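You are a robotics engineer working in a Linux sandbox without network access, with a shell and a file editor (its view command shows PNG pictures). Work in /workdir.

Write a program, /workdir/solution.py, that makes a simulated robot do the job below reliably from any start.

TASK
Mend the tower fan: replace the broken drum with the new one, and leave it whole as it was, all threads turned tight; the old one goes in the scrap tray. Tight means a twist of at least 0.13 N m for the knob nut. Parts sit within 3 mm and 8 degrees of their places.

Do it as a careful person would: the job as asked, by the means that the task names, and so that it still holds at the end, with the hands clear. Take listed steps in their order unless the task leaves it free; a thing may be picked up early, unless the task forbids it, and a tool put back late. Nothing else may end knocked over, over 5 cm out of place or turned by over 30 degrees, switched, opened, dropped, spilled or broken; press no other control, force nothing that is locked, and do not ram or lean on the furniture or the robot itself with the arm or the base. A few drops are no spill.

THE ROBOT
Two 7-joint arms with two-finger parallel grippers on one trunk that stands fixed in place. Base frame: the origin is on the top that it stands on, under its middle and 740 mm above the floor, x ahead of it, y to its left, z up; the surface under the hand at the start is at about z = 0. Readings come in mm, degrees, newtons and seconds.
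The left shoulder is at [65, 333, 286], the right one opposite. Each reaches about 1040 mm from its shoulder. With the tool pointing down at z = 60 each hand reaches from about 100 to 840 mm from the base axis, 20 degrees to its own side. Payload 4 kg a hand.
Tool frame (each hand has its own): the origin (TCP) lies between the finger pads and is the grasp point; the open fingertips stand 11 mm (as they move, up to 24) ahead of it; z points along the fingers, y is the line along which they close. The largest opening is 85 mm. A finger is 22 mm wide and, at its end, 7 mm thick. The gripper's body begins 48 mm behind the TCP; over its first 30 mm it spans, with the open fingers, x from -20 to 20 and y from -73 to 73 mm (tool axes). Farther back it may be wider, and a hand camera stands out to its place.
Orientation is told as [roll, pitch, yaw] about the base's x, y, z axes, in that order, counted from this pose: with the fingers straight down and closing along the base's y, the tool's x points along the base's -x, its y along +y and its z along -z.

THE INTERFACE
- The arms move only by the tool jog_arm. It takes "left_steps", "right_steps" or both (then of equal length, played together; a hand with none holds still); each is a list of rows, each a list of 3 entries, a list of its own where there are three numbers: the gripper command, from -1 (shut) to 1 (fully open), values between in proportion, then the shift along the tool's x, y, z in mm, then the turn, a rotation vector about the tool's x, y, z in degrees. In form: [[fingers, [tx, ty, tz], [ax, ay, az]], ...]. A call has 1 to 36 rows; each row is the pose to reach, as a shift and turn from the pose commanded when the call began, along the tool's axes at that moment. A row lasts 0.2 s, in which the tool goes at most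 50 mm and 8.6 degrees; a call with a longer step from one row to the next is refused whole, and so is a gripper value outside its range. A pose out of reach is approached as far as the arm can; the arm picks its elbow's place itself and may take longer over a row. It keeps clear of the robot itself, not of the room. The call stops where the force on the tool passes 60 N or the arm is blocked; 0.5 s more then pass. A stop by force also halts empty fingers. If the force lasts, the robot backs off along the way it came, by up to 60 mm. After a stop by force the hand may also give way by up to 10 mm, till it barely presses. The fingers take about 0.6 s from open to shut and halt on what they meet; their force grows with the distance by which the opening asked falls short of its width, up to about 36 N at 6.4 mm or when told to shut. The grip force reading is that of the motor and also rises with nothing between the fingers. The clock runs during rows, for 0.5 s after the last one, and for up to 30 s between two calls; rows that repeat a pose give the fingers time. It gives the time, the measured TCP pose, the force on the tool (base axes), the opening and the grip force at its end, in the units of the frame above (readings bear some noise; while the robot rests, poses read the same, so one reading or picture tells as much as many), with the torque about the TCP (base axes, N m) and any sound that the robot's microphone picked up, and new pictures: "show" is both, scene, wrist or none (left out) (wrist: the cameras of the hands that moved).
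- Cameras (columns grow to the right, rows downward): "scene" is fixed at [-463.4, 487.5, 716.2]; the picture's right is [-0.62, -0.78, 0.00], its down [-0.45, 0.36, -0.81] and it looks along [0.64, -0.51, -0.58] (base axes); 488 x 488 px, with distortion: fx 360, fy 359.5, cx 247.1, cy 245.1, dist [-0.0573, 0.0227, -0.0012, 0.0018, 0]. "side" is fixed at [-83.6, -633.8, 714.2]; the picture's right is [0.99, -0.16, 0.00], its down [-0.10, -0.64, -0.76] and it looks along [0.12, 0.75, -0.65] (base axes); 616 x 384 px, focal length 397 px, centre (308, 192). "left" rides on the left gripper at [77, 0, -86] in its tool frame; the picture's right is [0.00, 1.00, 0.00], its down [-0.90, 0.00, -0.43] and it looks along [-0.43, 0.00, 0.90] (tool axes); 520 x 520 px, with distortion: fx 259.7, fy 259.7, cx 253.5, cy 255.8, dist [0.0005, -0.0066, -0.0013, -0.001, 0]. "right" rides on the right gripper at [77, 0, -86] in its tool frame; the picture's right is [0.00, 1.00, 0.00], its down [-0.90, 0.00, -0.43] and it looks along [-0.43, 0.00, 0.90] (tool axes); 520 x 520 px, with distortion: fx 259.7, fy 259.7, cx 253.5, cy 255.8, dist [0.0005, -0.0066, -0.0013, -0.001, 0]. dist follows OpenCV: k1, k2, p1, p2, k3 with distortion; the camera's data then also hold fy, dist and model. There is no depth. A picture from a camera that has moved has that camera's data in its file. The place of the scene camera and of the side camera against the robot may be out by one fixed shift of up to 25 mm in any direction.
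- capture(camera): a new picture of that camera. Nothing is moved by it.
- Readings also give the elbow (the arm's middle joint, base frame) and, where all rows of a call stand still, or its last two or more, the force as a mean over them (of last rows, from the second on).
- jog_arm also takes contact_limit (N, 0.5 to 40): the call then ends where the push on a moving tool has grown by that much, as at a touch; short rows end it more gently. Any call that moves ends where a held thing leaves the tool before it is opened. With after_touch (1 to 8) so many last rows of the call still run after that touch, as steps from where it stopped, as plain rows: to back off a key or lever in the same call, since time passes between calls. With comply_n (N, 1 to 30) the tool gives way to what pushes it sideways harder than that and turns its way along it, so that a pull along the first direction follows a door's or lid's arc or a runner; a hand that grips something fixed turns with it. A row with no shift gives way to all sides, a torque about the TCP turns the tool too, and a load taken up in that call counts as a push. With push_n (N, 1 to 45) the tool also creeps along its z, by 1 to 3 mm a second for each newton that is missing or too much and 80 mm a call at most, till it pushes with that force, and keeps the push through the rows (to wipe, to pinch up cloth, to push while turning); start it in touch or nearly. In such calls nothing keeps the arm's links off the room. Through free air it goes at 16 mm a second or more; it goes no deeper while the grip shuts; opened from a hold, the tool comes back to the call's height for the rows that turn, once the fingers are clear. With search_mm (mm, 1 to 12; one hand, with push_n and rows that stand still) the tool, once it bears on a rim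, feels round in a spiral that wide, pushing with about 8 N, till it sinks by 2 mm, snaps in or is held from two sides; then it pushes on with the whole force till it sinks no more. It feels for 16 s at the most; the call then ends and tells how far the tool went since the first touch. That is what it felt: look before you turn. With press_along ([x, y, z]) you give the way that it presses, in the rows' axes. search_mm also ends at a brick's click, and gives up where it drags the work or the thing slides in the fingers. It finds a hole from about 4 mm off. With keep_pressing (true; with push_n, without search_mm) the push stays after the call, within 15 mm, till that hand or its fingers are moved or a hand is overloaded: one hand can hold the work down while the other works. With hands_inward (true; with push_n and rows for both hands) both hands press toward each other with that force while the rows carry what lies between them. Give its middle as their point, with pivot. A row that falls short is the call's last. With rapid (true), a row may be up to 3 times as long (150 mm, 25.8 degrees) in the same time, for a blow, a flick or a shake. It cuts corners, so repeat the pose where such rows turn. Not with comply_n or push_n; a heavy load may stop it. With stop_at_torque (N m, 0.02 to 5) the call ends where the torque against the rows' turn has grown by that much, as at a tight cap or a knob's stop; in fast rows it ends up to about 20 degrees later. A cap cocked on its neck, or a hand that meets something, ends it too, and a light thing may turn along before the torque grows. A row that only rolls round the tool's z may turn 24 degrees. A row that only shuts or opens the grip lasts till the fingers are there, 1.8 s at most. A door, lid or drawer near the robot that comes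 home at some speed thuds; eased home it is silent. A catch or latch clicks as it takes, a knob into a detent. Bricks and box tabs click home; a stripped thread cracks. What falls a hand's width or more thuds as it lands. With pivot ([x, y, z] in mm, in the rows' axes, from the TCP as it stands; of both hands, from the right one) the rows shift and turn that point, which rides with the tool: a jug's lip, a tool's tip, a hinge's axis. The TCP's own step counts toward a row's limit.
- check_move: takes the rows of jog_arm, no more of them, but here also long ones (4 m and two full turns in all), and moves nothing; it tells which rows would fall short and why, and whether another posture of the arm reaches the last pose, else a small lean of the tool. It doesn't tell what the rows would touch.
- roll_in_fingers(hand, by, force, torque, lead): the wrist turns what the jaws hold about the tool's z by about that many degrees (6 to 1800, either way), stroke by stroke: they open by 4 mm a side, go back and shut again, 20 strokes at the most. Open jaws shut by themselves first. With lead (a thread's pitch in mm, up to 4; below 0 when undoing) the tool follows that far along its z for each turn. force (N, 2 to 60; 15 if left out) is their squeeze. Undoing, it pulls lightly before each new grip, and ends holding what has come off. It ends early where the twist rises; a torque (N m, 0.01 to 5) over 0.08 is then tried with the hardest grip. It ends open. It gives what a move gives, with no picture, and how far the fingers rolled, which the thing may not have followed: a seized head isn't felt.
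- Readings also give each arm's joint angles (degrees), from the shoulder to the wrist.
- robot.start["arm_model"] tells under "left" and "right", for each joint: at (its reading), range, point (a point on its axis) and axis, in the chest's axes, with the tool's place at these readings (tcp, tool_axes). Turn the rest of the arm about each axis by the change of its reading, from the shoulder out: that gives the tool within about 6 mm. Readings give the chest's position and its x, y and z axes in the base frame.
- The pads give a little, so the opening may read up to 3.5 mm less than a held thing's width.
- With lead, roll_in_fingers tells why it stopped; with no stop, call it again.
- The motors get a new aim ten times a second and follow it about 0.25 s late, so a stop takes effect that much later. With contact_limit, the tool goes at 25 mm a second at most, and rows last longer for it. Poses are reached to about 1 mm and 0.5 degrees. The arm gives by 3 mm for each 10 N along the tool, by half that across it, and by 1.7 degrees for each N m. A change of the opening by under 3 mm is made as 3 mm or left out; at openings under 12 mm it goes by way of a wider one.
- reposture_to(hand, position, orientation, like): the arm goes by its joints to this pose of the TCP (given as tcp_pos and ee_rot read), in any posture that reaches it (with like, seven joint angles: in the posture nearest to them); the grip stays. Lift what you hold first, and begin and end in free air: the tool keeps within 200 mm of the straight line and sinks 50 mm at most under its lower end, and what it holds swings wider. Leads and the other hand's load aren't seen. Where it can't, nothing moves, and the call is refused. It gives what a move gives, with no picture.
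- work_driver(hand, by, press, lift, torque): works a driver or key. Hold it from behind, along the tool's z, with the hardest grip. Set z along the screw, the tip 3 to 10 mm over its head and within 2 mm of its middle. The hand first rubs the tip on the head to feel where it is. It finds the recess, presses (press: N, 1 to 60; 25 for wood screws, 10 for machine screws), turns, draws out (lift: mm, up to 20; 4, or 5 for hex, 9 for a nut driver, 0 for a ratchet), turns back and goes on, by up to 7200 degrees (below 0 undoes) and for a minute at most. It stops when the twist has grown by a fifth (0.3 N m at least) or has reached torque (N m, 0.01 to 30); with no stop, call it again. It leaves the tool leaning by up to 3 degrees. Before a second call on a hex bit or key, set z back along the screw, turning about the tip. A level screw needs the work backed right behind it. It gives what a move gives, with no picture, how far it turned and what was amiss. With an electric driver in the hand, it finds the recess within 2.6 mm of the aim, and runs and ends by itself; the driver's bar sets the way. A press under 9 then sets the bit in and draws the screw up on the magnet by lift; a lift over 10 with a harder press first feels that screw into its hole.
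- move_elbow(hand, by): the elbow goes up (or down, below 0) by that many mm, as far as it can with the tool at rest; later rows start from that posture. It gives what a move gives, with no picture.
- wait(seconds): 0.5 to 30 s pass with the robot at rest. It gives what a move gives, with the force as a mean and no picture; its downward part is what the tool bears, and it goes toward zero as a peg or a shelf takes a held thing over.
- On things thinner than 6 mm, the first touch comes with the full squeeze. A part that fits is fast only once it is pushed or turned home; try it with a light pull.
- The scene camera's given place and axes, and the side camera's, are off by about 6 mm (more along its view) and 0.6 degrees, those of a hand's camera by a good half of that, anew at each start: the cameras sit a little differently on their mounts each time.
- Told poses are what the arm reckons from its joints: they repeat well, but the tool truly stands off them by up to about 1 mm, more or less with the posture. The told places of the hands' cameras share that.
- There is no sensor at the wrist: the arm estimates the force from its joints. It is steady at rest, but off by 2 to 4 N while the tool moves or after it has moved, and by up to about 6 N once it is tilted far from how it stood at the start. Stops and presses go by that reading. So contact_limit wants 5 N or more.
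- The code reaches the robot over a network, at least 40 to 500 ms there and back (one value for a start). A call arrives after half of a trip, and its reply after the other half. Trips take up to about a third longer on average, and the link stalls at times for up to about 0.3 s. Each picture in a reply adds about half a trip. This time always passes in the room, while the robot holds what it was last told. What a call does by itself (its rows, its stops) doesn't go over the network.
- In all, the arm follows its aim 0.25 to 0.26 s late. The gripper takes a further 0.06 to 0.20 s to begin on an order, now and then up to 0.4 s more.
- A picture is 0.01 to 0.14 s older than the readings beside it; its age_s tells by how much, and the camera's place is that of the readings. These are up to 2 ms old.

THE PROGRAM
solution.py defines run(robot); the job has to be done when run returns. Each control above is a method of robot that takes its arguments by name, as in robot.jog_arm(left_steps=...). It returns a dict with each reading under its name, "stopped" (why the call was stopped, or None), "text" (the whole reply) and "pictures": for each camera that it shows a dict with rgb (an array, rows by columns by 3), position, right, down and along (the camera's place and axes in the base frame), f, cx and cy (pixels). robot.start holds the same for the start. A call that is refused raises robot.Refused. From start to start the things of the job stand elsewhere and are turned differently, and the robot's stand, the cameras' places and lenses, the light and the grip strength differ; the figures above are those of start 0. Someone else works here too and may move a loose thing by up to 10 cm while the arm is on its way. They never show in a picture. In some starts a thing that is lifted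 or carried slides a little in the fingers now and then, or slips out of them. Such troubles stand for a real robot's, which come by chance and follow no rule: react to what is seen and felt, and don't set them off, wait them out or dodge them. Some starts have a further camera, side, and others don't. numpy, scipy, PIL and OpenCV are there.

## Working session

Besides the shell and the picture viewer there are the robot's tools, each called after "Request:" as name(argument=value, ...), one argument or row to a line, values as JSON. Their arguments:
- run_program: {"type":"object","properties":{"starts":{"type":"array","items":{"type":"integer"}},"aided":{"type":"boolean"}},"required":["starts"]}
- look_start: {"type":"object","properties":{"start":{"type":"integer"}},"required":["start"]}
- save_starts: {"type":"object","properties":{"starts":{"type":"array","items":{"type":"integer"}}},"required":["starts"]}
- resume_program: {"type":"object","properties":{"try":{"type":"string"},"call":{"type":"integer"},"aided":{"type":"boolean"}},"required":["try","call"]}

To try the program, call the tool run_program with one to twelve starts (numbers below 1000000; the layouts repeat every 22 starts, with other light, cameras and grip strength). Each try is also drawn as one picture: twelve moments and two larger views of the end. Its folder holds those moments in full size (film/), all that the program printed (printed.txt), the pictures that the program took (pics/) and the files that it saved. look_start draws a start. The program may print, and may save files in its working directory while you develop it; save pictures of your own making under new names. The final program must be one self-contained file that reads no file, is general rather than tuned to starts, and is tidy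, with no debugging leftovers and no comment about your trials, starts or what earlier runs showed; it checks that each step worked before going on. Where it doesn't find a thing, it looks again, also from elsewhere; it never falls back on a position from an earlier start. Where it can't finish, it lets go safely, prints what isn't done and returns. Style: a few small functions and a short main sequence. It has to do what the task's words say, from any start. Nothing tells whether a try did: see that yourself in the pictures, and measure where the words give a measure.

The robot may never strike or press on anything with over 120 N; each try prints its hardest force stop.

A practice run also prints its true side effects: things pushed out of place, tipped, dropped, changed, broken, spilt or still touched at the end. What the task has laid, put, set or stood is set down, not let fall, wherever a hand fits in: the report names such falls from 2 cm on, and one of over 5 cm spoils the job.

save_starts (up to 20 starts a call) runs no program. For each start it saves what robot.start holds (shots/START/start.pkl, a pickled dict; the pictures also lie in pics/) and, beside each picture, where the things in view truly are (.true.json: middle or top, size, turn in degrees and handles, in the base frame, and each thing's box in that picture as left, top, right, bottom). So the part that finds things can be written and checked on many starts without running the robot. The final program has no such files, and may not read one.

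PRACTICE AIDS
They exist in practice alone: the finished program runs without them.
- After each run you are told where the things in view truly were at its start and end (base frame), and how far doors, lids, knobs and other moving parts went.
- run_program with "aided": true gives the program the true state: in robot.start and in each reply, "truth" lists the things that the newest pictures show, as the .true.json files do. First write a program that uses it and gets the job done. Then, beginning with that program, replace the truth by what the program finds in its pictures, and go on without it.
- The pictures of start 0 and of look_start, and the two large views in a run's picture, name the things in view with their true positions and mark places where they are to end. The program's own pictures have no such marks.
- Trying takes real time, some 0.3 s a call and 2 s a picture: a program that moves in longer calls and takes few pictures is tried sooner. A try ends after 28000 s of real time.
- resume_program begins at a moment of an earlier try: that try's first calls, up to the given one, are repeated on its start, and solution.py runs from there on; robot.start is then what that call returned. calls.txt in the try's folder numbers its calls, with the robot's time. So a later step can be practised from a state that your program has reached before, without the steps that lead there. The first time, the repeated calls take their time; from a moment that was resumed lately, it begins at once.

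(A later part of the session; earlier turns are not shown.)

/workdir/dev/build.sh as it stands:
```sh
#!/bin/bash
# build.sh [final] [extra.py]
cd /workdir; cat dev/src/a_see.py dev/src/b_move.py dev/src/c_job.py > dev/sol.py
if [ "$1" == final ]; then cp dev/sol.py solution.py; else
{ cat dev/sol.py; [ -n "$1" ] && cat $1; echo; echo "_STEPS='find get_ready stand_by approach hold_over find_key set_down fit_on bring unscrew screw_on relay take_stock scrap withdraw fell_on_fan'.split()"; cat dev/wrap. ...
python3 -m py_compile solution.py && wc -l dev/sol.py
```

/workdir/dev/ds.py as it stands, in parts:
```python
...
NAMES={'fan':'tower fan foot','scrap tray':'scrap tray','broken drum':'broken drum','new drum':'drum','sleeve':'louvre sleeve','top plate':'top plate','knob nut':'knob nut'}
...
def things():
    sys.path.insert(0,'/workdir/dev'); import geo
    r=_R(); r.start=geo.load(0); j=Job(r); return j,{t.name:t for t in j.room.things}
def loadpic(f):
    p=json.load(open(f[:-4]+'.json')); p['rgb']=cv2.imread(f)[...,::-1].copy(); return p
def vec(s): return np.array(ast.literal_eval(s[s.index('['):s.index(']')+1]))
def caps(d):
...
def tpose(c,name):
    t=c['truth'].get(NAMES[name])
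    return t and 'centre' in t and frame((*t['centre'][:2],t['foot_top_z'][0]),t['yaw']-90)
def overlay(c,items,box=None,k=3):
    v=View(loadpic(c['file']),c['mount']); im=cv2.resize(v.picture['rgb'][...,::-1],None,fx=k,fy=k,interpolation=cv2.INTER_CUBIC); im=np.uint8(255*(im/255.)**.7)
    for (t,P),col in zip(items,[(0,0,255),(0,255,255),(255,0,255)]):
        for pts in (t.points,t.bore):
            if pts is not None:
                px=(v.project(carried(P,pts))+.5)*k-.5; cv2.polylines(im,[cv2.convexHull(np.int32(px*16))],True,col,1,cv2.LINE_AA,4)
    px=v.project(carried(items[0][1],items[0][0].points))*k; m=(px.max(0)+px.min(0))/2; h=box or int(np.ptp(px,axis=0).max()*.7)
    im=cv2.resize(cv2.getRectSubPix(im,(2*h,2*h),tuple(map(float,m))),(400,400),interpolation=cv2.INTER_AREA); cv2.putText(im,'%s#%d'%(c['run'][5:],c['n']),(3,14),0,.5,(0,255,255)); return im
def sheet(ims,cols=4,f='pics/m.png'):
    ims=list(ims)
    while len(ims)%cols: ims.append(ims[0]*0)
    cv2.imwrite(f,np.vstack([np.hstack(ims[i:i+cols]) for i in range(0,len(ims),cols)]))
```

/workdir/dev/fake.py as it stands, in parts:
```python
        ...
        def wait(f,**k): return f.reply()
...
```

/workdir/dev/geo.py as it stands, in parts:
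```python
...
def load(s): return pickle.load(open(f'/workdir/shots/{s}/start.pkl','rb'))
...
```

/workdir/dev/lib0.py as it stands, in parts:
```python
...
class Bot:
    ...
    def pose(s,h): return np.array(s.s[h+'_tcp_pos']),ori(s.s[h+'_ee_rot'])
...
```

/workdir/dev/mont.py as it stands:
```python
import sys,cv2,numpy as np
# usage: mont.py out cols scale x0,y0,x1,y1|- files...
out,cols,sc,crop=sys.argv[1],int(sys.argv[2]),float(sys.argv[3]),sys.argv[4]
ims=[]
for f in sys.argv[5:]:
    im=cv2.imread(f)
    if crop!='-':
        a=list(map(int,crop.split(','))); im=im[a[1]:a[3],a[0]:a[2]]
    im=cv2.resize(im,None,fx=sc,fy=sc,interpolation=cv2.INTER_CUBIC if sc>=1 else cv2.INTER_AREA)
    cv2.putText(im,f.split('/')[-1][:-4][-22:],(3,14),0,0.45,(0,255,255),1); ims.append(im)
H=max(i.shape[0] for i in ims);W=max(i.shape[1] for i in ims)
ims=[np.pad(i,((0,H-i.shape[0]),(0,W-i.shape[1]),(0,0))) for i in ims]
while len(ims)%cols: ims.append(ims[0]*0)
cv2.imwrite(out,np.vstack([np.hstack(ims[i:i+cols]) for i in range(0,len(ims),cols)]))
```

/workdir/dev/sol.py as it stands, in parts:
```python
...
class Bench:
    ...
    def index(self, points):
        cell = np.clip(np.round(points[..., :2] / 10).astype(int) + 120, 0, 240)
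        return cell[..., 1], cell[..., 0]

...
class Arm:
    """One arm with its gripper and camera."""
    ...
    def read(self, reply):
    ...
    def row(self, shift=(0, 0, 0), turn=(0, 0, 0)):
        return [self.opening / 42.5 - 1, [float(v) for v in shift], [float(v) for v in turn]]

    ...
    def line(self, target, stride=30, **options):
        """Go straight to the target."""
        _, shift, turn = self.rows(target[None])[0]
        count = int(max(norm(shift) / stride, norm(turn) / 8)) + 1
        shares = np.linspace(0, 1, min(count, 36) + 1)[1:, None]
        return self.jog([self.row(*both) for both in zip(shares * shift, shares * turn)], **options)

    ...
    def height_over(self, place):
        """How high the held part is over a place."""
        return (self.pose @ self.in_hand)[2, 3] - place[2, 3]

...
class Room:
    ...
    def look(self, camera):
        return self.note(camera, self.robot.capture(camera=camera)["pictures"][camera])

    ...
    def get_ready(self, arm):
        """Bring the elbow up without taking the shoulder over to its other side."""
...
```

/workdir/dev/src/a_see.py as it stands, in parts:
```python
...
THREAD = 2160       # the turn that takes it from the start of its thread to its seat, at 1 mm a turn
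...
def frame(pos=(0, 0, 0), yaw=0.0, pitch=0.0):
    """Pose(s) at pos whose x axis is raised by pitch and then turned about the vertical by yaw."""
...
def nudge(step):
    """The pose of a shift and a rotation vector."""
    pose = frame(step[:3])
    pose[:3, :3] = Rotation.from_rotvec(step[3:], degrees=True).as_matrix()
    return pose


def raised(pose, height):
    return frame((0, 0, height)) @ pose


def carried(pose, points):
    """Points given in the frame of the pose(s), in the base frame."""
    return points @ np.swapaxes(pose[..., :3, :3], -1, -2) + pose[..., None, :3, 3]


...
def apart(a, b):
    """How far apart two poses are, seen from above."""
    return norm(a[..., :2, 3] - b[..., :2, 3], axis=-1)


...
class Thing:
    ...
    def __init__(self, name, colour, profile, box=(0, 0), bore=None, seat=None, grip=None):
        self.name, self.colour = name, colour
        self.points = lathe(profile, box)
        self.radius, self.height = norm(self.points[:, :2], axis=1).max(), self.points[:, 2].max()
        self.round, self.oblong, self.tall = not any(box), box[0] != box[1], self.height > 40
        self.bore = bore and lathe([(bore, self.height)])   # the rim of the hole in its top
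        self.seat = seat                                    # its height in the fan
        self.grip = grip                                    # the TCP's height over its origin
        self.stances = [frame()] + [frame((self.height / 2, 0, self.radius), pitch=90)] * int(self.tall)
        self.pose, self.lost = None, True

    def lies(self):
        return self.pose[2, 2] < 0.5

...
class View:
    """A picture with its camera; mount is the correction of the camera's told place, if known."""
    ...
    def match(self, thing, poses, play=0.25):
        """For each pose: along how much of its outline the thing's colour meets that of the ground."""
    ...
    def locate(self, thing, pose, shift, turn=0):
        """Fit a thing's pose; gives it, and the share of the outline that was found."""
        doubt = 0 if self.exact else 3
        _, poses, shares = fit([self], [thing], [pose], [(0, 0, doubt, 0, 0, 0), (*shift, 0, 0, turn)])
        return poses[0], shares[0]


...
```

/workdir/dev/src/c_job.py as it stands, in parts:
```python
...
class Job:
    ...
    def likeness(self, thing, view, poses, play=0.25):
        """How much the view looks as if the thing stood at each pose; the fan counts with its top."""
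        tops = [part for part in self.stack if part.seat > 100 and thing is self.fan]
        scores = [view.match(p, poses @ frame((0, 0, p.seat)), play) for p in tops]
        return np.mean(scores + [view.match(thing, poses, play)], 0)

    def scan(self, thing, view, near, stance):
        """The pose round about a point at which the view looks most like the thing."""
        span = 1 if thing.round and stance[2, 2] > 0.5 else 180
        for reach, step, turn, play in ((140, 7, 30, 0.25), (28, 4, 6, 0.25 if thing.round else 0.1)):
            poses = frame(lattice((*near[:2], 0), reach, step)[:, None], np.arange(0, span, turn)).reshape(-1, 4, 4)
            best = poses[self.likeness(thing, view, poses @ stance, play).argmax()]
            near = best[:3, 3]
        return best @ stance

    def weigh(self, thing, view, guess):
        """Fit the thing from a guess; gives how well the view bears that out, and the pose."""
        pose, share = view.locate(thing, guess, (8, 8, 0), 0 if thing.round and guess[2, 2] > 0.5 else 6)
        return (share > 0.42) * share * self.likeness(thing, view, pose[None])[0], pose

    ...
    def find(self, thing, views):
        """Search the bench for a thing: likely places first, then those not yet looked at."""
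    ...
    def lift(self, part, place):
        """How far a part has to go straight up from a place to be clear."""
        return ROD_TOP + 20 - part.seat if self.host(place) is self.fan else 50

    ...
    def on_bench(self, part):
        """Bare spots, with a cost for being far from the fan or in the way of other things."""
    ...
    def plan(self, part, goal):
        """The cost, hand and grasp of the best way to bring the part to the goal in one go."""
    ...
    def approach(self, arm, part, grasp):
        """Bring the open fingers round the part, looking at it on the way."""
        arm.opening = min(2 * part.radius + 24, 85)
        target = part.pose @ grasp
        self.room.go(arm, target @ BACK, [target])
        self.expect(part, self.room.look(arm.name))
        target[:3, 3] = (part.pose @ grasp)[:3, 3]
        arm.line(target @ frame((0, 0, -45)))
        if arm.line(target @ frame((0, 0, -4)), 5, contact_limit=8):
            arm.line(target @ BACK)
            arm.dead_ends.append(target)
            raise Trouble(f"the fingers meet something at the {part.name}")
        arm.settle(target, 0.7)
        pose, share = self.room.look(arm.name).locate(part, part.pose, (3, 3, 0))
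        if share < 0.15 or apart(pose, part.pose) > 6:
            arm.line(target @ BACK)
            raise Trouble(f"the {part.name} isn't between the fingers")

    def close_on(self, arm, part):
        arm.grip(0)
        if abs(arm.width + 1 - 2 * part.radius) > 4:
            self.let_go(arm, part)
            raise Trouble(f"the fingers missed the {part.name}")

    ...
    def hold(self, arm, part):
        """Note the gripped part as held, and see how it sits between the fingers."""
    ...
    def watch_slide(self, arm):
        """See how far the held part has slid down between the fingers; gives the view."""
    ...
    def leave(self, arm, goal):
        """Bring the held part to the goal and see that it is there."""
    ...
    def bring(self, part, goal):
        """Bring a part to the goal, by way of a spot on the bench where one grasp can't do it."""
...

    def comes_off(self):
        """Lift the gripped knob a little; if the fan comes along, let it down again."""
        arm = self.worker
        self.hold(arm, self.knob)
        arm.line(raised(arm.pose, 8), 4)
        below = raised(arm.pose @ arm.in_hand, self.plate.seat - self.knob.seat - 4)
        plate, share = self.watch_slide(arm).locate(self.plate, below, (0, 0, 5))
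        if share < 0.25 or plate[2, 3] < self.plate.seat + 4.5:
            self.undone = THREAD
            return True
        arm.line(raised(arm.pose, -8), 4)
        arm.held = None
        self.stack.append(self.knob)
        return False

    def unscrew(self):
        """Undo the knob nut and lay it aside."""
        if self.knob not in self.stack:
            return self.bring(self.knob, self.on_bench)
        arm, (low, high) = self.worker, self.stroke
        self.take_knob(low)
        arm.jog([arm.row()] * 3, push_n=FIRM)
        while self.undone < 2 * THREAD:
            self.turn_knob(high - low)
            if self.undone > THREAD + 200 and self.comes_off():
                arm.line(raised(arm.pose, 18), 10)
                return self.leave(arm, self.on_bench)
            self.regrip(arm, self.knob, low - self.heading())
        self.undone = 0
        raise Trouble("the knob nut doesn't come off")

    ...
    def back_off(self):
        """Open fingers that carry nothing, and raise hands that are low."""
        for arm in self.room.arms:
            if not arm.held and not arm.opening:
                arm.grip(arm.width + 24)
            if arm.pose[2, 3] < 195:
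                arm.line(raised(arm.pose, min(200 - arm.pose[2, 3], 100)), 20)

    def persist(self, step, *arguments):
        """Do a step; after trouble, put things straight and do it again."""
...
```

```bash
cd /workdir; W=180 dev/lg 019 55 90 100 | grep -v -E "route" | tail -15; python3 dev/mont.py pics/m.png 4 0.75 - $(python3 - <<'E'
exec(open('/workdir/dev/ds.py').read())
print(*[c['file'] for s,n in((54,118),(54,176),(55,94),(55,97)) for c in caps('runs/019_start%d'%s) if c['n']==n])
E
)
```

```text
 207.8 #91 > hold_over left on_bench
 214.1 #93 jog_ l 7 ([-154.4,-41.7,121.8],[-0,0,41]) -> [-29,-200.4,67.7] [0,0.2,-162.4] F [0.2,1.3,0.5] Tz 0.11 w 31.5 
 214.1 #94 fit [('knob nut','[-24.2,-199.4,49.6] y20.1 t0.1',0.81)] 
 214.1 #94 = watch_slide knob nut [-24.2,-199.4,49.6] y20.1 t0.1 inhand [4.8,0.5,18.1] y-2.5 t0.1 TRUE [-25,-199] z50.0 y1.0 t0
 214.1 #94 > set_down left 
 215.2 #95 jog_ l 1 ([-0.4,0.1,14.9],[-0,-0,0]) -> [-30,-200.2,52.6] [0,0.2,-162.3] F [0.6,0.1,-1.6] Tz 0.12 w 31.5 
 217.5 #96 jog_ l 9 {'contact_limit': 7} ([-0.1,-0.5,40.8],[0,0,-0]) -> [-30,-200.7,23.6] [0,0.2,-162.3] F [1.1,0.9,-0.2] Tz -0.03 w 31.5 STOP stopped in row 9 (left hand): the for
 217.5 #97 fit [('knob nut','[-25.2,-199.7,5.6] y20.2 t0.1',0.87)] 
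 217.5 #97 = watch_slide knob nut [-25.2,-199.7,5.6] y20.2 t0.1 inhand [4.8,0.5,18] y-2.5 t0.1 TRUE [-26,-199] z6.0 y1.0 t0
 217.5 #97 = lower knob nut 5.6
 219.0 #98 jog_ l 3 {'contact_limit': 7} ([-0,0,11.6],[0,-0,-0]) -> [-29.9,-200.7,23.6] [0,0.2,-162.3] F [1.6,0.6,-0.3] Tz 0.0 w 31.5 STOP stopped in row 3 (left hand): the force o
 219.0 #99 fit [('knob nut','[-25.1,-199.7,5.7] y20.2 t0.1',0.79)] 
 219.0 #99 = watch_slide knob nut [-25.1,-199.7,5.7] y20.2 t0.1 inhand [4.8,0.5,17.9] y-2.5 t0.1 TRUE [-26,-200] z6.0 y1.0 t0
 219.0 #99 = lower knob nut 5.7
 220.2 #100 jog_ l 1 ([0,0,0],[0,0,0]) -> [-29.9,-200.7,23.5] [0,0.2,-162.3] F [1.4,0.1,-0.9] Tz 0.02 w 55.2 
```

View /workdir/pics/m.png

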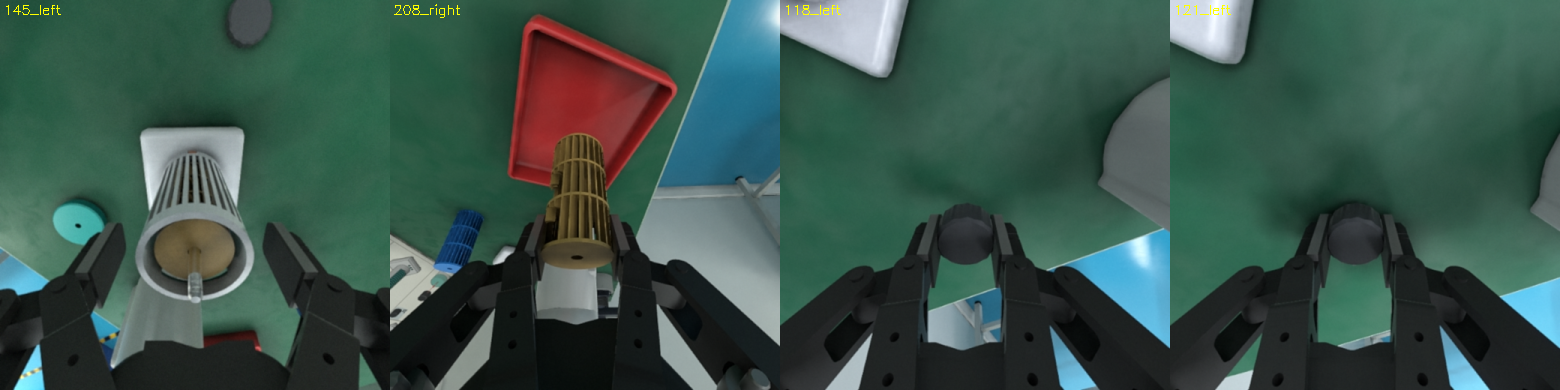

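```bash
cd /workdir; W=170 dev/lg 019 55 75 91 | grep -v -E "route"; cat > dev/t13.py <<'E'
# between-the-fingers check: shares with and without z slack
exec(open('/workdir/dev/ds.py').read())
import multiprocessing as mp; cv2.setNumThreads(1)
def one(d):
    j,T=things(); out=[]; C=caps(d); idx={c['n']:i for i,c in enumerate(C)}
    for l in open(d+'/log.txt'):
        m=re.search(r'#(\d+) = (hold) (.*?) (\[.*?\])',l)
        if not m or int(m[1])-idx.get(0,0)<0: continue
        c=C[idx[int(m[1])]-1]; t=T[m[3]]; P=tpose(c,m[3]); v=View(loadpic(c['file']),c['mount'] if c['cal'] else None)
        if P is None or P is False or c['n']!=int(m[1])-2: continue
        g=frame(vec(m[4])); out.append((t.name,*[v.locate(t,frame(o)@g,(3,3,z))[1] for o,z in(((0,0,0),0),((0,0,0),4),((14,8,0),4),((-5,-15,0),4))]))
    return out
with mp.Pool(2) as Pl: O=sum(Pl.map(one,sorted(glob.glob('runs/%s_start*'%sys.argv[1]))),[])
for n in NAMES:
    v=np.array([o[1:] for o in O if o[0]==n])
    if len(v): print(n,len(v),'min',v.min(0),'median',np.median(v,0),'max',v.max(0))
E
python3 dev/t13.py 019
```

```text
 174.0 #75 jog_ l 1 ([0.2,0.1,0.9],[-0,0,-0]) -> [86.7,-91.4,171.3] [-0.1,0,-61.5] F [0,0,-0.6] Tz 0.03 w 45.1 
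 175.2 #76 jog_ l 1 ([0,0,0],[0,0,0]) -> [86.3,-91.4,171.3] [0,0.1,-61.5] F [-1.3,-2.1,-1.2] Tz 0.11 w 31.5 
 183.7 #77 jog_ l 24 {'push_n': 9} ([0,0,0],[0,0,-300]) -> [86.2,-91.7,171.4] [0,0,-121.7] F [-0.2,3.6,8.6] Tz 0.09 w 31.5 
 183.7 #78 fit [('knob nut','[86.9,-91.1,144] y60.0 t0.0',0.84)] 
 183.7 #78 = hold knob nut [86.9,-91.1,144] y60.0 t0.0 inhand [0.9,0.3,27.4] y-1.7 t0.0 TRUE [86,-91] z144.0 y-151.0 t0
 185.3 #79 jog_ l 4 ([-0,-0,-12.9],[0,0,0]) -> [86.9,-90.5,179.5] [-0.1,0.2,-121.7] F [-0.6,1.8,-0.3] Tz -0.01 w 31.5 
 185.3 #80 fit [('knob nut','[87.7,-89.8,152.6] y60.0 t0.2',0.8)] 
 185.3 #80 = watch_slide knob nut [87.7,-89.8,152.6] y60.0 t0.2 inhand [0.9,0.3,26.9] y-1.7 t0.0 TRUE [87,-90] z153.0 y-151.0 t0
 185.3 #80 fit [('top plate','[87.7,-89.8,130.1] y60.0 t0.2',0.31)] 
 186.7 #81 jog_ l 2 ([0.6,-0,8],[0,0,-0]) -> [86.2,-90.9,171.3] [0,0.1,-121.7] F [-1.8,-0.2,-1] Tz 0.16 w 31.5 
 186.7 #81 = comes_off False undone 2398
 187.4 #82 jog_ l 1 ([-0.5,-0.3,-0.9],[-0,-0,0]) -> [86.2,-90.9,171.3] [0,0.1,-121.7] F [-1.2,0,-2.7] Tz 0.16 w 31.5 
 188.6 #83 jog_ l 1 ([0,0,0],[0,0,0]) -> [86.4,-90.8,172.5] [0,0.1,-121.7] F [0.3,0.8,-0.1] Tz 0.17 w 45.6 
 194.0 #84 jog_ l 24 ([0,0,0],[0,0,300]) -> [86.4,-90.7,172.6] [-0.2,0.1,-61.9] F [-0.8,1.5,-0.1] Tz 0.06 w 45.6 
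 194.8 #85 jog_ l 1 ([-0.3,0.4,0.7],[0,-0,0]) -> [86.7,-90.7,171.1] [-0.2,0.1,-61.7] F [-0.6,0.7,-0.8] Tz -0.03 w 45.6 
 196.3 #86 jog_ l 1 ([0,0,0],[0,0,0]) -> [86.6,-90.7,171.1] [-0.2,0.1,-61.7] F [-1.1,0.3,-0.7] Tz 0.05 w 31.9 
 204.8 #87 jog_ l 24 {'push_n': 9} ([0,0,0],[0,0,-300]) -> [86.7,-91.4,162.4] [0,0.1,-122.5] F [-1.6,3,9.8] Tz -0.54 w 31.5 
 204.8 #88 fit [('knob nut','[89.7,-87.6,144] y60.0 t0.0',0.87)] 
 204.8 #88 = hold knob nut [89.7,-87.6,144] y60.0 t0.0 inhand [4.8,0.5,18.4] y-2.5 t0.1 TRUE [89,-88] z144.0 y41.0 t0
 206.5 #89 jog_ l 4 ([0,-0,-12.9],[-0,-0,-0]) -> [86.7,-91.5,171.6] [-0.1,0,-121.7] F [-0.1,0.2,-1.3] Tz 0.13 w 31.5 
 206.5 #90 fit [('knob nut','[89.6,-87.7,153.3] y60.8 t0.1',0.83)] 
 206.5 #90 = watch_slide knob nut [89.6,-87.7,153.3] y60.8 t0.1 inhand [4.8,0.5,18.3] y-2.5 t0.1 TRUE [89,-88] z153.0 y42.0 t0
 206.5 #90 fit [('top plate','[89.6,-87.7,121.7] y60.8 t0.1',0.36)] 
 206.5 #90 = comes_off True undone 2160
 207.8 #91 jog_ l 2 ([-0,0,-18.6],[0,-0,-0]) -> [86.6,-90.8,190.5] [-0.1,0,-121.3] F [0.5,2,-0.2] Tz 0.0 w 31.5 
 207.8 #91 > hold_over left on_bench
broken drum 22 min [0.4  0.69 0.14 0.12] median [0.77 0.87 0.25 0.25] max [0.89 0.96 0.54 0.53]
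new drum 14 min [0.8  0.88 0.14 0.07] median [0.92 0.95 0.21 0.19] max [0.96 0.99 0.47 0.54]
sleeve 23 min [0.23 0.53 0.05 0.04] median [0.6  0.77 0.21 0.19] max [0.89 0.96 0.45 0.38]
top plate 24 min [0.68 0.67 0.04 0.07] median [0.9  0.9  0.12 0.11] max [0.97 0.97 0.68 0.58]
knob nut 11 min [0.68 0.67 0.03 0.06] median [0.77 0.82 0.1  0.15] max [0.96 0.97 0.35 0.47]
```

```bash
cd /workdir/runs/019_start55; python3 - <<'E'
import json
for n in(32,78,80,88,90,94):
    T={t['name']:t for t in json.load(open('truth_%03d.json'%n))}
    print(n,*[(k,T[k]['centre'],T[k]['yaw']) for k in('tower fan foot','top plate','knob nut') if k in T])
E
grep -E "push_n': (9|14)}" log.txt | sed -e 's/.*-> //' -e 's/ q .*//' | head -10; cd ..; grep -h -B3 "= hold knob nut" 01[89]_start*/log.txt | grep "push_n" | sed -e 's/.*, \([0-9.]*\)\] \[.*Tz \(\S*\).*/\1:\2/' | tr '\n' ' '; echo; grep -h "comes_off" 01[89]_start*/log.txt | awk '{print $5,$7}' | tr '\n' ' '
```

```text
32 ('tower fan foot', [86.0, -91.0, 74.0], -30.0) ('top plate', [86.0, -91.0, 131.0], -30.0) ('knob nut', [86.0, -91.0, 147.0], -30.0)
78 ('tower fan foot', [86.0, -91.0, 74.0], -16.0) ('top plate', [86.0, -92.0, 131.0], -16.0) ('knob nut', [86.0, -91.0, 153.0], -151.0)
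80 ('tower fan foot', [86.0, -91.0, 74.0], -16.0) ('top plate', [86.0, -91.0, 131.0], -16.0) ('knob nut', [87.0, -90.0, 161.0], -151.0)
88 ('tower fan foot', [89.0, -88.0, 74.0], 173.0) ('top plate', [89.0, -88.0, 131.0], 172.0) ('knob nut', [89.0, -88.0, 153.0], 41.0)
90 ('tower fan foot', [89.0, -87.0, 74.0], 174.0) ('top plate', [89.0, -86.0, 131.0], 174.0) ('knob nut', [89.0, -88.0, 162.0], 42.0)
94 ('tower fan foot', [89.0, -87.0, 74.0], 174.0) ('top plate', [89.0, -86.0, 131.0], 174.0) ('knob nut', [-25.0, -199.0, 58.0], 1.0)
[85.9, -91.7, 165.6] [0.2, 0.0, -61.9] F [-1.3, 3.3, 14.9] Tz 0.0 w 31.5
[85.7, -91.8, 166.3] [0.1, -0.2, -122.1] F [-4.1, 4.5, 13.3] Tz 0.08 w 31.5
[85.8, -90.7, 167.3] [0.3, 0.1, -122.0] F [0.0, 3.4, 11.0] Tz -0.05 w 31.5
[85.4, -93.7, 168.3] [-0.2, -0.4, -121.5] F [-1.9, -2.9, 8.8] Tz 0.0 w 31.9
[88.8, -90.6, 168.6] [0.4, 0.1, -122.0] F [3.0, 6.0, 9.6] Tz -0.08 w 31.5
[86.5, -92.3, 169.3] [0.2, -0.3, -122.3] F [-1.3, -0.8, 8.1] Tz 0.12 w 31.5
[88.4, -90.7, 171.3] [0.0, -0.2, -121.6] F [3.3, 2.6, 9.2] Tz 0.06 w 31.9
[87.3, -91.2, 171.1] [0.1, 0.0, -122.5] F [1.8, 3.7, 10.1] Tz -0.15 w 31.5
[86.2, -91.7, 171.4] [0.0, 0.0, -121.7] F [-0.2, 3.6, 8.6] Tz 0.09 w 31.5
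[86.7, -91.4, 162.4] [0.0, 0.1, -122.5] F [-1.6, 3.0, 9.8] Tz -0.54 w 31.5
171.7:0.05 171.2:-0.09 171.3:0.11 171.3:-0.01 170.2:0.15 172.3:0.2 171.4:0.01 172.2:0.28 172.1:0.09 173.5:0.18 171.9:0.07 171.4:0.09 162.4:-0.54 170.1:0.01 171.6:0.03 171.3:-0.03 171.9:-0.09 171.5:0.0 170.9:-0.02 
True 2160 True 2160 True 2160 True 2160 True 2160 True 2160 True 2160 True 2160 True 2160 True 2160 True 2160 True 2160 True 2160 True 2160 True 2160 False 2398 False 2548 False 2698 False 2848 False 2998 False 3148 True 2160 True 2160 False 2398 True 2160 True 2160 True 2160 True 2160 True 2160 True 2160 True 2160 
```

```bash
cd /workdir; grep -l "comes_off False" runs/01[89]*/log.txt; cat > dev/t14.py <<'E'
exec(open('/workdir/dev/ds.py').read())
j,T=things(); ims=[]; t=T['top plate']
for d in sorted(glob.glob('runs/01[89]_start*')):
    C=caps(d); L=open(d+'/log.txt').read()
    m=re.search(r'#(\d+) = comes_off (\w+)',L); n=int(m[1])-(m[2]=='False'); i=[c['n'] for c in C].index(n); c=C[i]
    v=View(loadpic(c['file']),c['mount']); P=tpose(c,'top plate'); v0=View(loadpic(C[i-1]['file']),c['mount'])
    up=c['pose'][2,3]-C[i-1]['pose'][2,3]
    f=lambda v,z:round(v.locate(t,raised(P,z),(1.5,1.5,1))[1],2)
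    g=lambda v,z:round(float(v.match(t,raised(P,z)[None],.1)[0]),2)
    print(d[6:].replace('_start',':'),m[2][0],round(up),'| free',f(v,0),f(v,up),'| stuck',f(v0,-up),f(v0,0),end=' || ')
    if m[2]=='False' or len(ims)<2: ims.append(overlay(c,[(t,P),(t,raised(P,up))]))
sheet(ims,4)
E
python3 dev/t14.py
```

```text
runs/019_start52/log.txt
runs/019_start55/log.txt
18:23 T 8 | free 0.56 0.33 | stuck 0.42 0.54 || 18:24 T 8 | free 0.57 0.39 | stuck 0.42 0.57 || 18:26 T 7 | free 0.56 0.42 | stuck 0.44 0.52 || 18:27 T 8 | free 0.56 0.36 | stuck 0.41 0.57 || 18:29 T 9 | free 0.57 0.37 | stuck 0.43 0.57 || 18:31 T 8 | free 0.59 0.34 | stuck 0.42 0.56 || 18:32 T 7 | free 0.57 0.38 | stuck 0.41 0.55 || 18:34 T 6 | free 0.58 0.43 | stuck 0.47 0.57 || 18:35 T 4 | free 0.49 0.49 | stuck 0.47 0.56 || 18:36 T 7 | free 0.58 0.4 | stuck 0.37 0.55 || 18:40 T 7 | free 0.57 0.37 | stuck 0.42 0.54 || 18:43 T 6 | free 0.57 0.43 | stuck 0.39 0.54 || 19:44 T 9 | free 0.57 0.35 | stuck 0.42 0.57 || 19:47 T 6 | free 0.57 0.52 | stuck 0.43 0.55 || 19:50 T 9 | free 0.55 0.37 | stuck 0.42 0.56 || 19:52 F 7 | free 0.56 0.41 | stuck 0.42 0.57 || 19:54 T 8 | free 0.57 0.37 | stuck 0.38 0.56 || 19:55 F 8 | free 0.53 0.32 | stuck 0.47 0.52 || 19:57 T 6 | free 0.52 0.48 | stuck 0.43 0.52 || 19:59 T 9 | free 0.57 0.32 | stuck 0.42 0.55 || 19:60 T 8 | free 0.57 0.38 | stuck 0.39 0.56 || 19:61 T 9 | free 0.57 0.39 | stuck 0.4 0.55 || 19:64 T 9 | free 0.6 0.36 | stuck 0.37 0.56 || 19:65 T 6 | free 0.56 0.4 | stuck 0.41 0.54 || 
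```

View /workdir/pics/m.png

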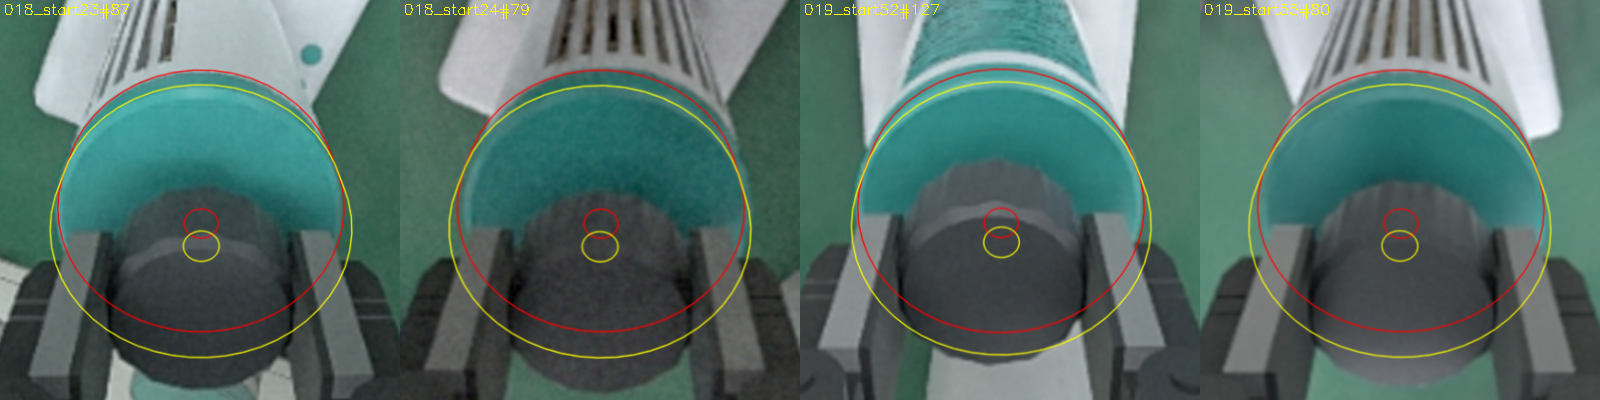

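```bash
cd /workdir; python3 - <<'E'
def sub(f,a,b):
    s=open(f).read(); assert s.count(a)==1,(f,a,s.count(a)); open(f,'w').write(s.replace(a,b))
A='dev/src/a_see.py'; C='dev/src/c_job.py'
s=open(C).read()
a=s.index('    def comes_off(self'); b=s.index('    def unscrew(self')
s=s[:a]+'''    def comes_off(self):
        """Lift the gripped knob; if the fan comes along, let it down again."""
        arm = self.worker
        self.hold(arm, self.knob)
        arm.line(raised(arm.pose, self.lift(self.knob, self.knob.pose)), 5)
        view, rise = self.watch_slide(arm), arm.height_over(self.knob.pose)
        stays, follows = (view.locate(self.plate, raised(self.plate.pose, z), (1.5, 1.5, 1))[1] for z in (0, rise))
        if stays > follows + 0.05:
            self.undone = THREAD
            return True
        arm.line(raised(arm.pose, -rise), 3)
        arm.held = None
        self.stack.append(self.knob)
        return False

'''+s[b:]
open(C,'w').write(s)
sub(C,'''                arm.line(raised(arm.pose, 18), 10)
''','')
sub(C,'''locate(part, part.pose, (3, 3, 0))
        if share < 0.15 or''','''locate(part, part.pose, (3, 3, 4))
        if share < 0.35 or''')
sub(C,"self.likeness(thing, view, pose[None])[0], pose","self.likeness(thing, view, pose[None], thing.play)[0], pose")
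sub(C,"(28, 4, 6, 0.25 if thing.round else 0.1)","(28, 4, 6, thing.play)")
sub(A,'''        self.bore = bore and''','''        self.play = 0.25 if self.round else 0.1             # how near its outline colours are sampled
        self.bore = bore and''')
E
n=$(grep "TROUBLE" runs/019_start65/log.txt | head -1 | awk '{print substr($2,2)}'); W=190 dev/lg 019 65 $((n-4)) $((n+34)) | grep -v -E "fit \[" | sed -e 's/STOP stopped in row/STOP/' | cut -c1-190
```

```text
 351.8 #208 jog_ l 1 ([0,0,0],[0,0,0]) -> [224.6,-97.5,85] [-0.1,0,-89.7] F [0.4,1.6,0.4] Tz 0.27 w 42.0 
 351.8 #209 = hold broken drum [223,-96.7,0] y-10.0 t0.0 inhand [0.8,-1.4,85] y100.3 t0.1 TRUE [225,-100] z0.0 y-103.0 t1
 353.6 #210 jog_ l 4 ([-0.2,-0,-50],[0,-0,-0]) -> [224,-97.5,135.1] [-0.1,0,-89.7] F [-0.1,1.2,-2.2] Tz 0.08 w 42.0 
 353.6 #210 > hold_over left in_tray
 353.6 #210 = route left 6 rows to [-89,493,139,151,-0] cost [0.1,1.2] z [171,139]
 356.3 #212 jog_ l 6 ([-64.2,-158,-3.7],[-0,0,29]) -> [111.5,-133.5,173.2] [0.4,-2.7,-106.8] F [-0.1,2.1,0.9] Tz 0.03 w 0.0 STOP 5 (left hand): the held thing left the tool
 356.3 #212 ! TROUBLE in hold_over the broken drum has slipped out of the fingers
 357.5 #213 jog_ l 1 ([0,0,0],[0,0,0]) -> [111.4,-133.6,173.2] [0.4,-2.7,-106.8] F [-0.3,1.4,0.3] Tz 0.08 w 23.9 
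 358.6 #214 jog_ l 2 ([-1.4,0.1,-26.8],[-0,0,0]) -> [111.6,-133.6,200.2] [0.4,-2.7,-106.8] F [0.7,2.2,-1.4] Tz -0.04 w 23.9 
 358.6 #214 > take_stock
 358.6 #218 > find broken drum 
 358.6 #218 > stand_by right 
 358.6 #218 = route right 14 rows to [-60,450,390,-90,0] cost [0.1,0,0,0,0] z [401,413,406,398,390]
 365.6 #220 jog_ r 14 ([423.4,227.5,0.3],[0,-0,70]) -> [286.4,-719.3,391.3] [-0.1,0.1,30.2] F [0.4,-0.3,-1.5] Tz -0.04 w 65.5 
 367.7 #221 move r 0 {'by': 250} -> [286.4,-719.6,391.3] [-0.1,0.1,30.2] F [-0.2,0.5,-0.9] Tz 0.05 w 65.5 ['right hand out of reach,approached as far as the arm can: row 1']
 367.7 #221 = route left 12 rows to [-82,480,292,72,25] cost [0,0,0,0] z [223,246,269,292]
 371.9 #223 jog_ l 12 ([-10.1,20.5,-91.3],[-16,22,82]) -> [128.8,-144.7,292.1] [0.1,25.1,170] F [1.2,2.7,-1.7] Tz -0.26 w 23.9 
 371.9 #224 = sight broken drum True [351.8,-161.2,20.8] y86.6 t90.0 TRUE [348,-209] z-7.0 y176.0 t90
 371.9 #224 > scrap
 371.9 #224 = route left 2 rows to [-79,466,313,69,25] cost [0] z [313]
 374.7 #226 jog_ l 2 ([27.1,-22.6,-10.2],[0,-0,-0]) -> [152.9,-126.6,312.4] [0.1,25,170] F [-0.3,2.7,-0.9] Tz -0.19 w 23.9 
 374.7 #227 = sight broken drum True [353.2,-162.3,20.8] y86.2 t90.0 TRUE [348,-209] z-7.0 y176.0 t90
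 374.7 #227 > bring broken drum in_tray
 374.7 #227 = plan broken drum cost 11.9 left [11.6,-0,58.9] y180.0 t75.0
 374.7 #227 > approach left broken drum 
 374.7 #227 = route left 13 rows to [-63,638,100,-31,-15] cost [0,0,0,0,4.1] z [288,216,163,119,100]
 381.4 #229 jog_ l 13 ([102.3,77.2,282.3],[-7,-33,85]) -> [346.2,-239.2,99.7] [0.3,-15.3,86.2] F [-5.1,2.8,0.3] Tz 0.23 w 65.2 
 381.4 #230 = sight broken drum True [351.9,-166.9,20.8] y86.3 t90.0 TRUE [348,-209] z-7.0 y176.0 t90
 382.5 #231 jog_ l 1 ([4.4,-0.7,23.6],[0,0,-0]) -> [346.6,-240.3,87.8] [-1.7,-14,86.3] F [-7.7,5.3,17.7] Tz 0.31 w 65.5 
 383.8 #232 jog_ l 11 {'contact_limit': 8} ([-0.8,1,53.3],[-2,-1,0]) -> [346,-241.1,87.6] [-3,-13.7,86.7] F [-3,3.1,2.4] Tz 0.22 w 65.2 STOP 3 (left hand): the force on the to
 384.5 #233 jog_ l 1 ([-0.4,-1.7,-12.6],[-3,-1,1]) -> [346.9,-243,98.1] [0.7,-14.9,86.1] F [-1.4,2.4,-2.6] Tz 0.07 w 65.2 
 384.5 #233 ! TROUBLE in approach the fingers meet something at the broken drum
 386.1 #234 jog_ l 5 ([-25.8,1,-96.3],[-0,0,0]) -> [348.3,-242.6,170.1] [0.5,-14.8,86.2] F [-0.5,2.1,-0.4] Tz 0.03 w 65.5 ['left hand out of reach,approached as far as the arm can: row 4 (ro
 386.1 #234 > take_stock
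 386.1 #234 > scrap
 386.1 #234 = route left 12 rows to [-60,576,341,-30,0] cost [0,0,0,0] z [207,273,313,341]
 391.1 #236 jog_ l 12 ([-116.9,2.7,-145.7],[0,15,-4]) -> [351.3,-166.9,339.9] [0.3,-0.2,89.9] F [-0.1,1.1,-1.2] Tz 0.08 w 65.5 
 391.1 #237 = sight broken drum True [352,-165.5,20.8] y86.0 t90.0 TRUE [348,-209] z-7.0 y176.0 t90
 391.1 #237 > bring broken drum in_tray
 391.1 #237 = plan broken drum cost 13.9 right [10.4,-0,61.8] y180.0 t60.0
 391.1 #237 > approach right broken drum 
 391.1 #237 = route right 21 rows to [13,293,92,-107,-30] cost [0,0,0,0.1,1.2,1.5,4.1] z [417,421,375,326,272,191,92]
 400.0 #239 jog_ r 21 ([-281.6,366.3,298.4],[-15,-28,-55]) -> [343.4,-260.8,92.3] [-0.3,-30.3,86.5] F [0.2,2.2,4.6] Tz 0.1 w 65.5 
 400.0 #240 = sight broken drum True [348.3,-164,20.8] y86.7 t90.0 TRUE [348,-209] z-7.0 y176.0 t90
 401.5 #241 jog_ r 1 ([0.2,1.2,25.5],[-0,0,0]) -> [342.3,-260,89.5] [-1.7,-29.4,86.1] F [-2.4,1.4,5.7] Tz -0.15 w 65.2 STOP 1 (right hand): the force on the tool passed its li
 402.5 #242 jog_ r 13 {'contact_limit': 8} ([-1.3,1.7,63.7],[-2,-1,0]) -> [341.6,-260.4,90.5] [-1.2,-29.4,86.2] F [0.1,-0.6,4] Tz -0.1 w 65.5 STOP 2 (right hand): the force on
 403.2 #243 jog_ r 1 ([-0.5,-0.8,-1.2],[-1,-1,0]) -> [342.4,-260.6,92.2] [0.2,-30.2,85.9] F [-1.4,-0.4,2.7] Tz -0.12 w 65.2 ['stops so far: 1,the hardest at 60 N']
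 403.2 #243 ! TROUBLE in approach the fingers meet something at the broken drum
 405.8 #244 jog_ r 6 ([-50.2,0.1,-86.8],[-0,-0,0]) -> [343.9,-260.7,191.3] [0.5,-30.2,85.8] F [-0.2,-0.6,-0.3] Tz 0.0 w 65.5 ['stops so far: 1,the hardest at 60 N']
 405.8 #244 > take_stock
 405.8 #244 > scrap
 405.8 #244 = route left 1 rows to [-60,572,341,-30,0] cost [0] z [341]
 407.9 #246 jog_ l 1 ([-2.9,3.3,-0.4],[0,0,-0]) -> [348.3,-164,340.4] [0,-0.2,89.8] F [2,0.6,0.3] Tz 0.08 w 65.5 ['stops so far: 1,the hardest at 60 N']
```

View /workdir/runs/019_start65/film.png

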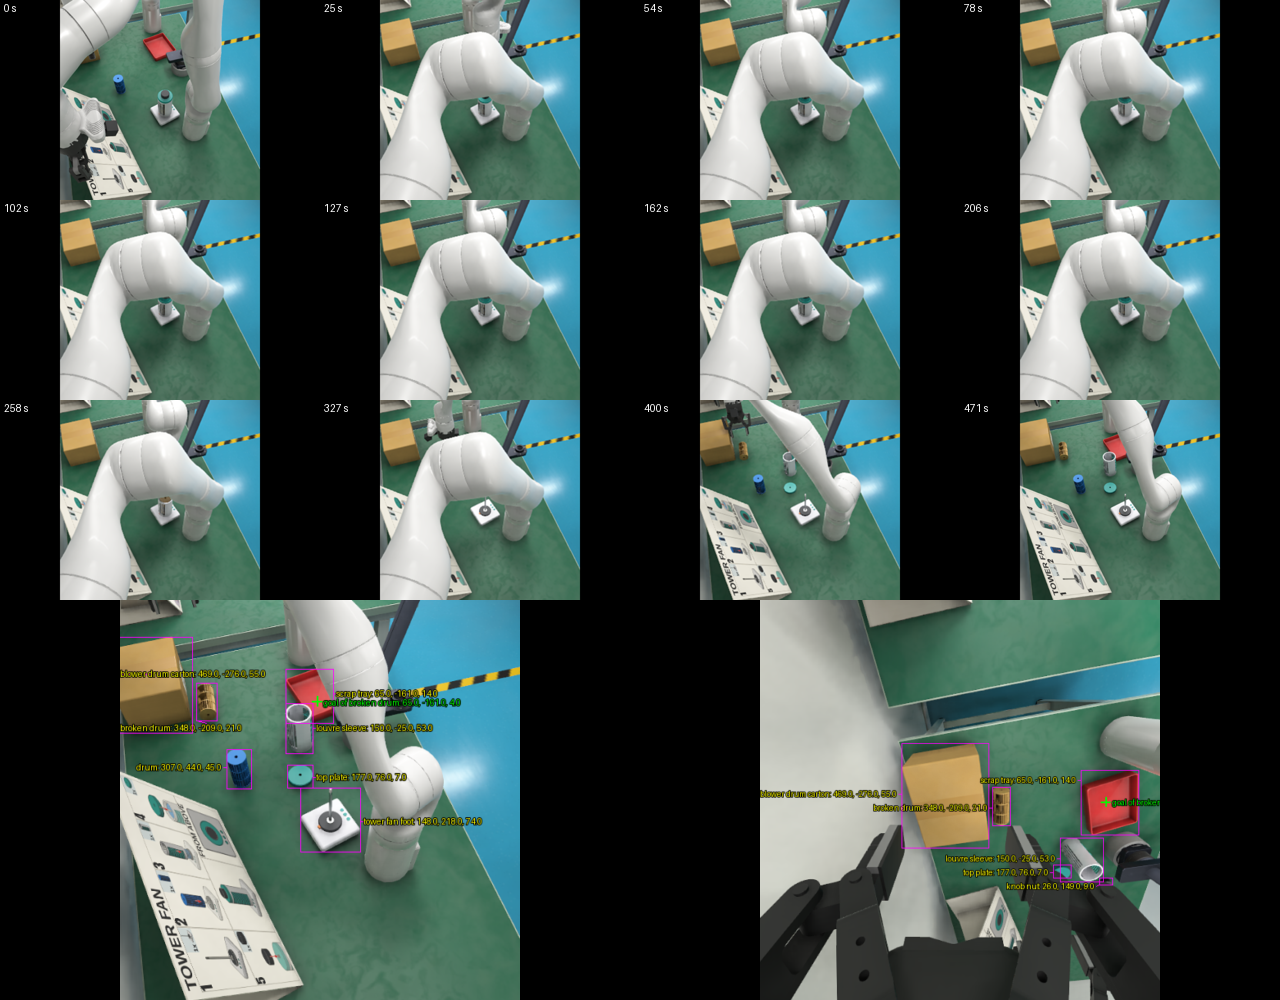

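```bash
cd /workdir
cat > dev/x_drop.py <<'E'


# practice only: let go of the new drum mid-carry, several times
_jog = Arm.jog; _D = {"armed": False}
def _dropjog(self, rows, **o):
    if _D["armed"] and self.held and not o and len(rows) > 3 and norm(rows[-1][1][:2]) > 60:
        _D["armed"] = False; k = _D["rng"].integers(1, len(rows) - 1); part = self.held; self.held = None
        rows = rows[:k] + [[(2 * part.radius + 5) / 42.5 - 1, r[1], r[2]] for r in rows[k:k + 2]]
        _D["at"] = (self.aim @ nudge(np.r_[rows[k][1], rows[k][2]]) @ self.in_hand)[:3, 3].round()
        _jog(self, rows); self.held = part; rows = [self.row()]
    return _jog(self, rows, **o)
Arm.jog = _dropjog
def run(robot):
    job = Job(robot); _D["rng"] = rng = np.random.default_rng(int(job.room.arms[1].pose[0, 3] * 10) % 1000); part = job.new
    for arm in job.room.arms: job.room.get_ready(arm)
    job.choose_worker = lambda: None; job.station = frame(); job.worker = job.room.arms[0]; job.calibrate = lambda: None
    job.persist(job.take_stock, job.room.first_views)
    def far(p):
        s, c = job.on_bench(p); return s, c + 20 * (apart(s, p.pose) < 150)
    def carry():
        if part.lies(): return
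        cost, arm, grasp = job.plan(part, job.on_bench); job.approach(arm, part, grasp); job.close_on(arm, part); job.hold(arm, part)
        arm.line(raised(arm.pose, rng.choice((50, 140))), 15); _D["armed"] = True
        try: job.leave(arm, far)
        except Trouble:
            robot.wait(seconds=3); job.back_off(); job.find(part, [job.room.look(n) for n in job.room.cameras])
            t = _T["truth"]["drum"]; print("drop", _D["at"], "->", t["centre"], "tilt", t["tilt"], "est", carried(part.pose, part.points).mean(0).round())
    try:
        for _ in range(4):
            job.persist(carry)
            if part.lies():
                print("plan %.1f" % job.plan(part, job.on_bench)[0]); job.bring(part, job.on_bench); print("stood up")
    except Trouble as e: print("gave up", e)
E
dev/build.sh dev/x_drop.py
```

```text
1169 dev/sol.py
```

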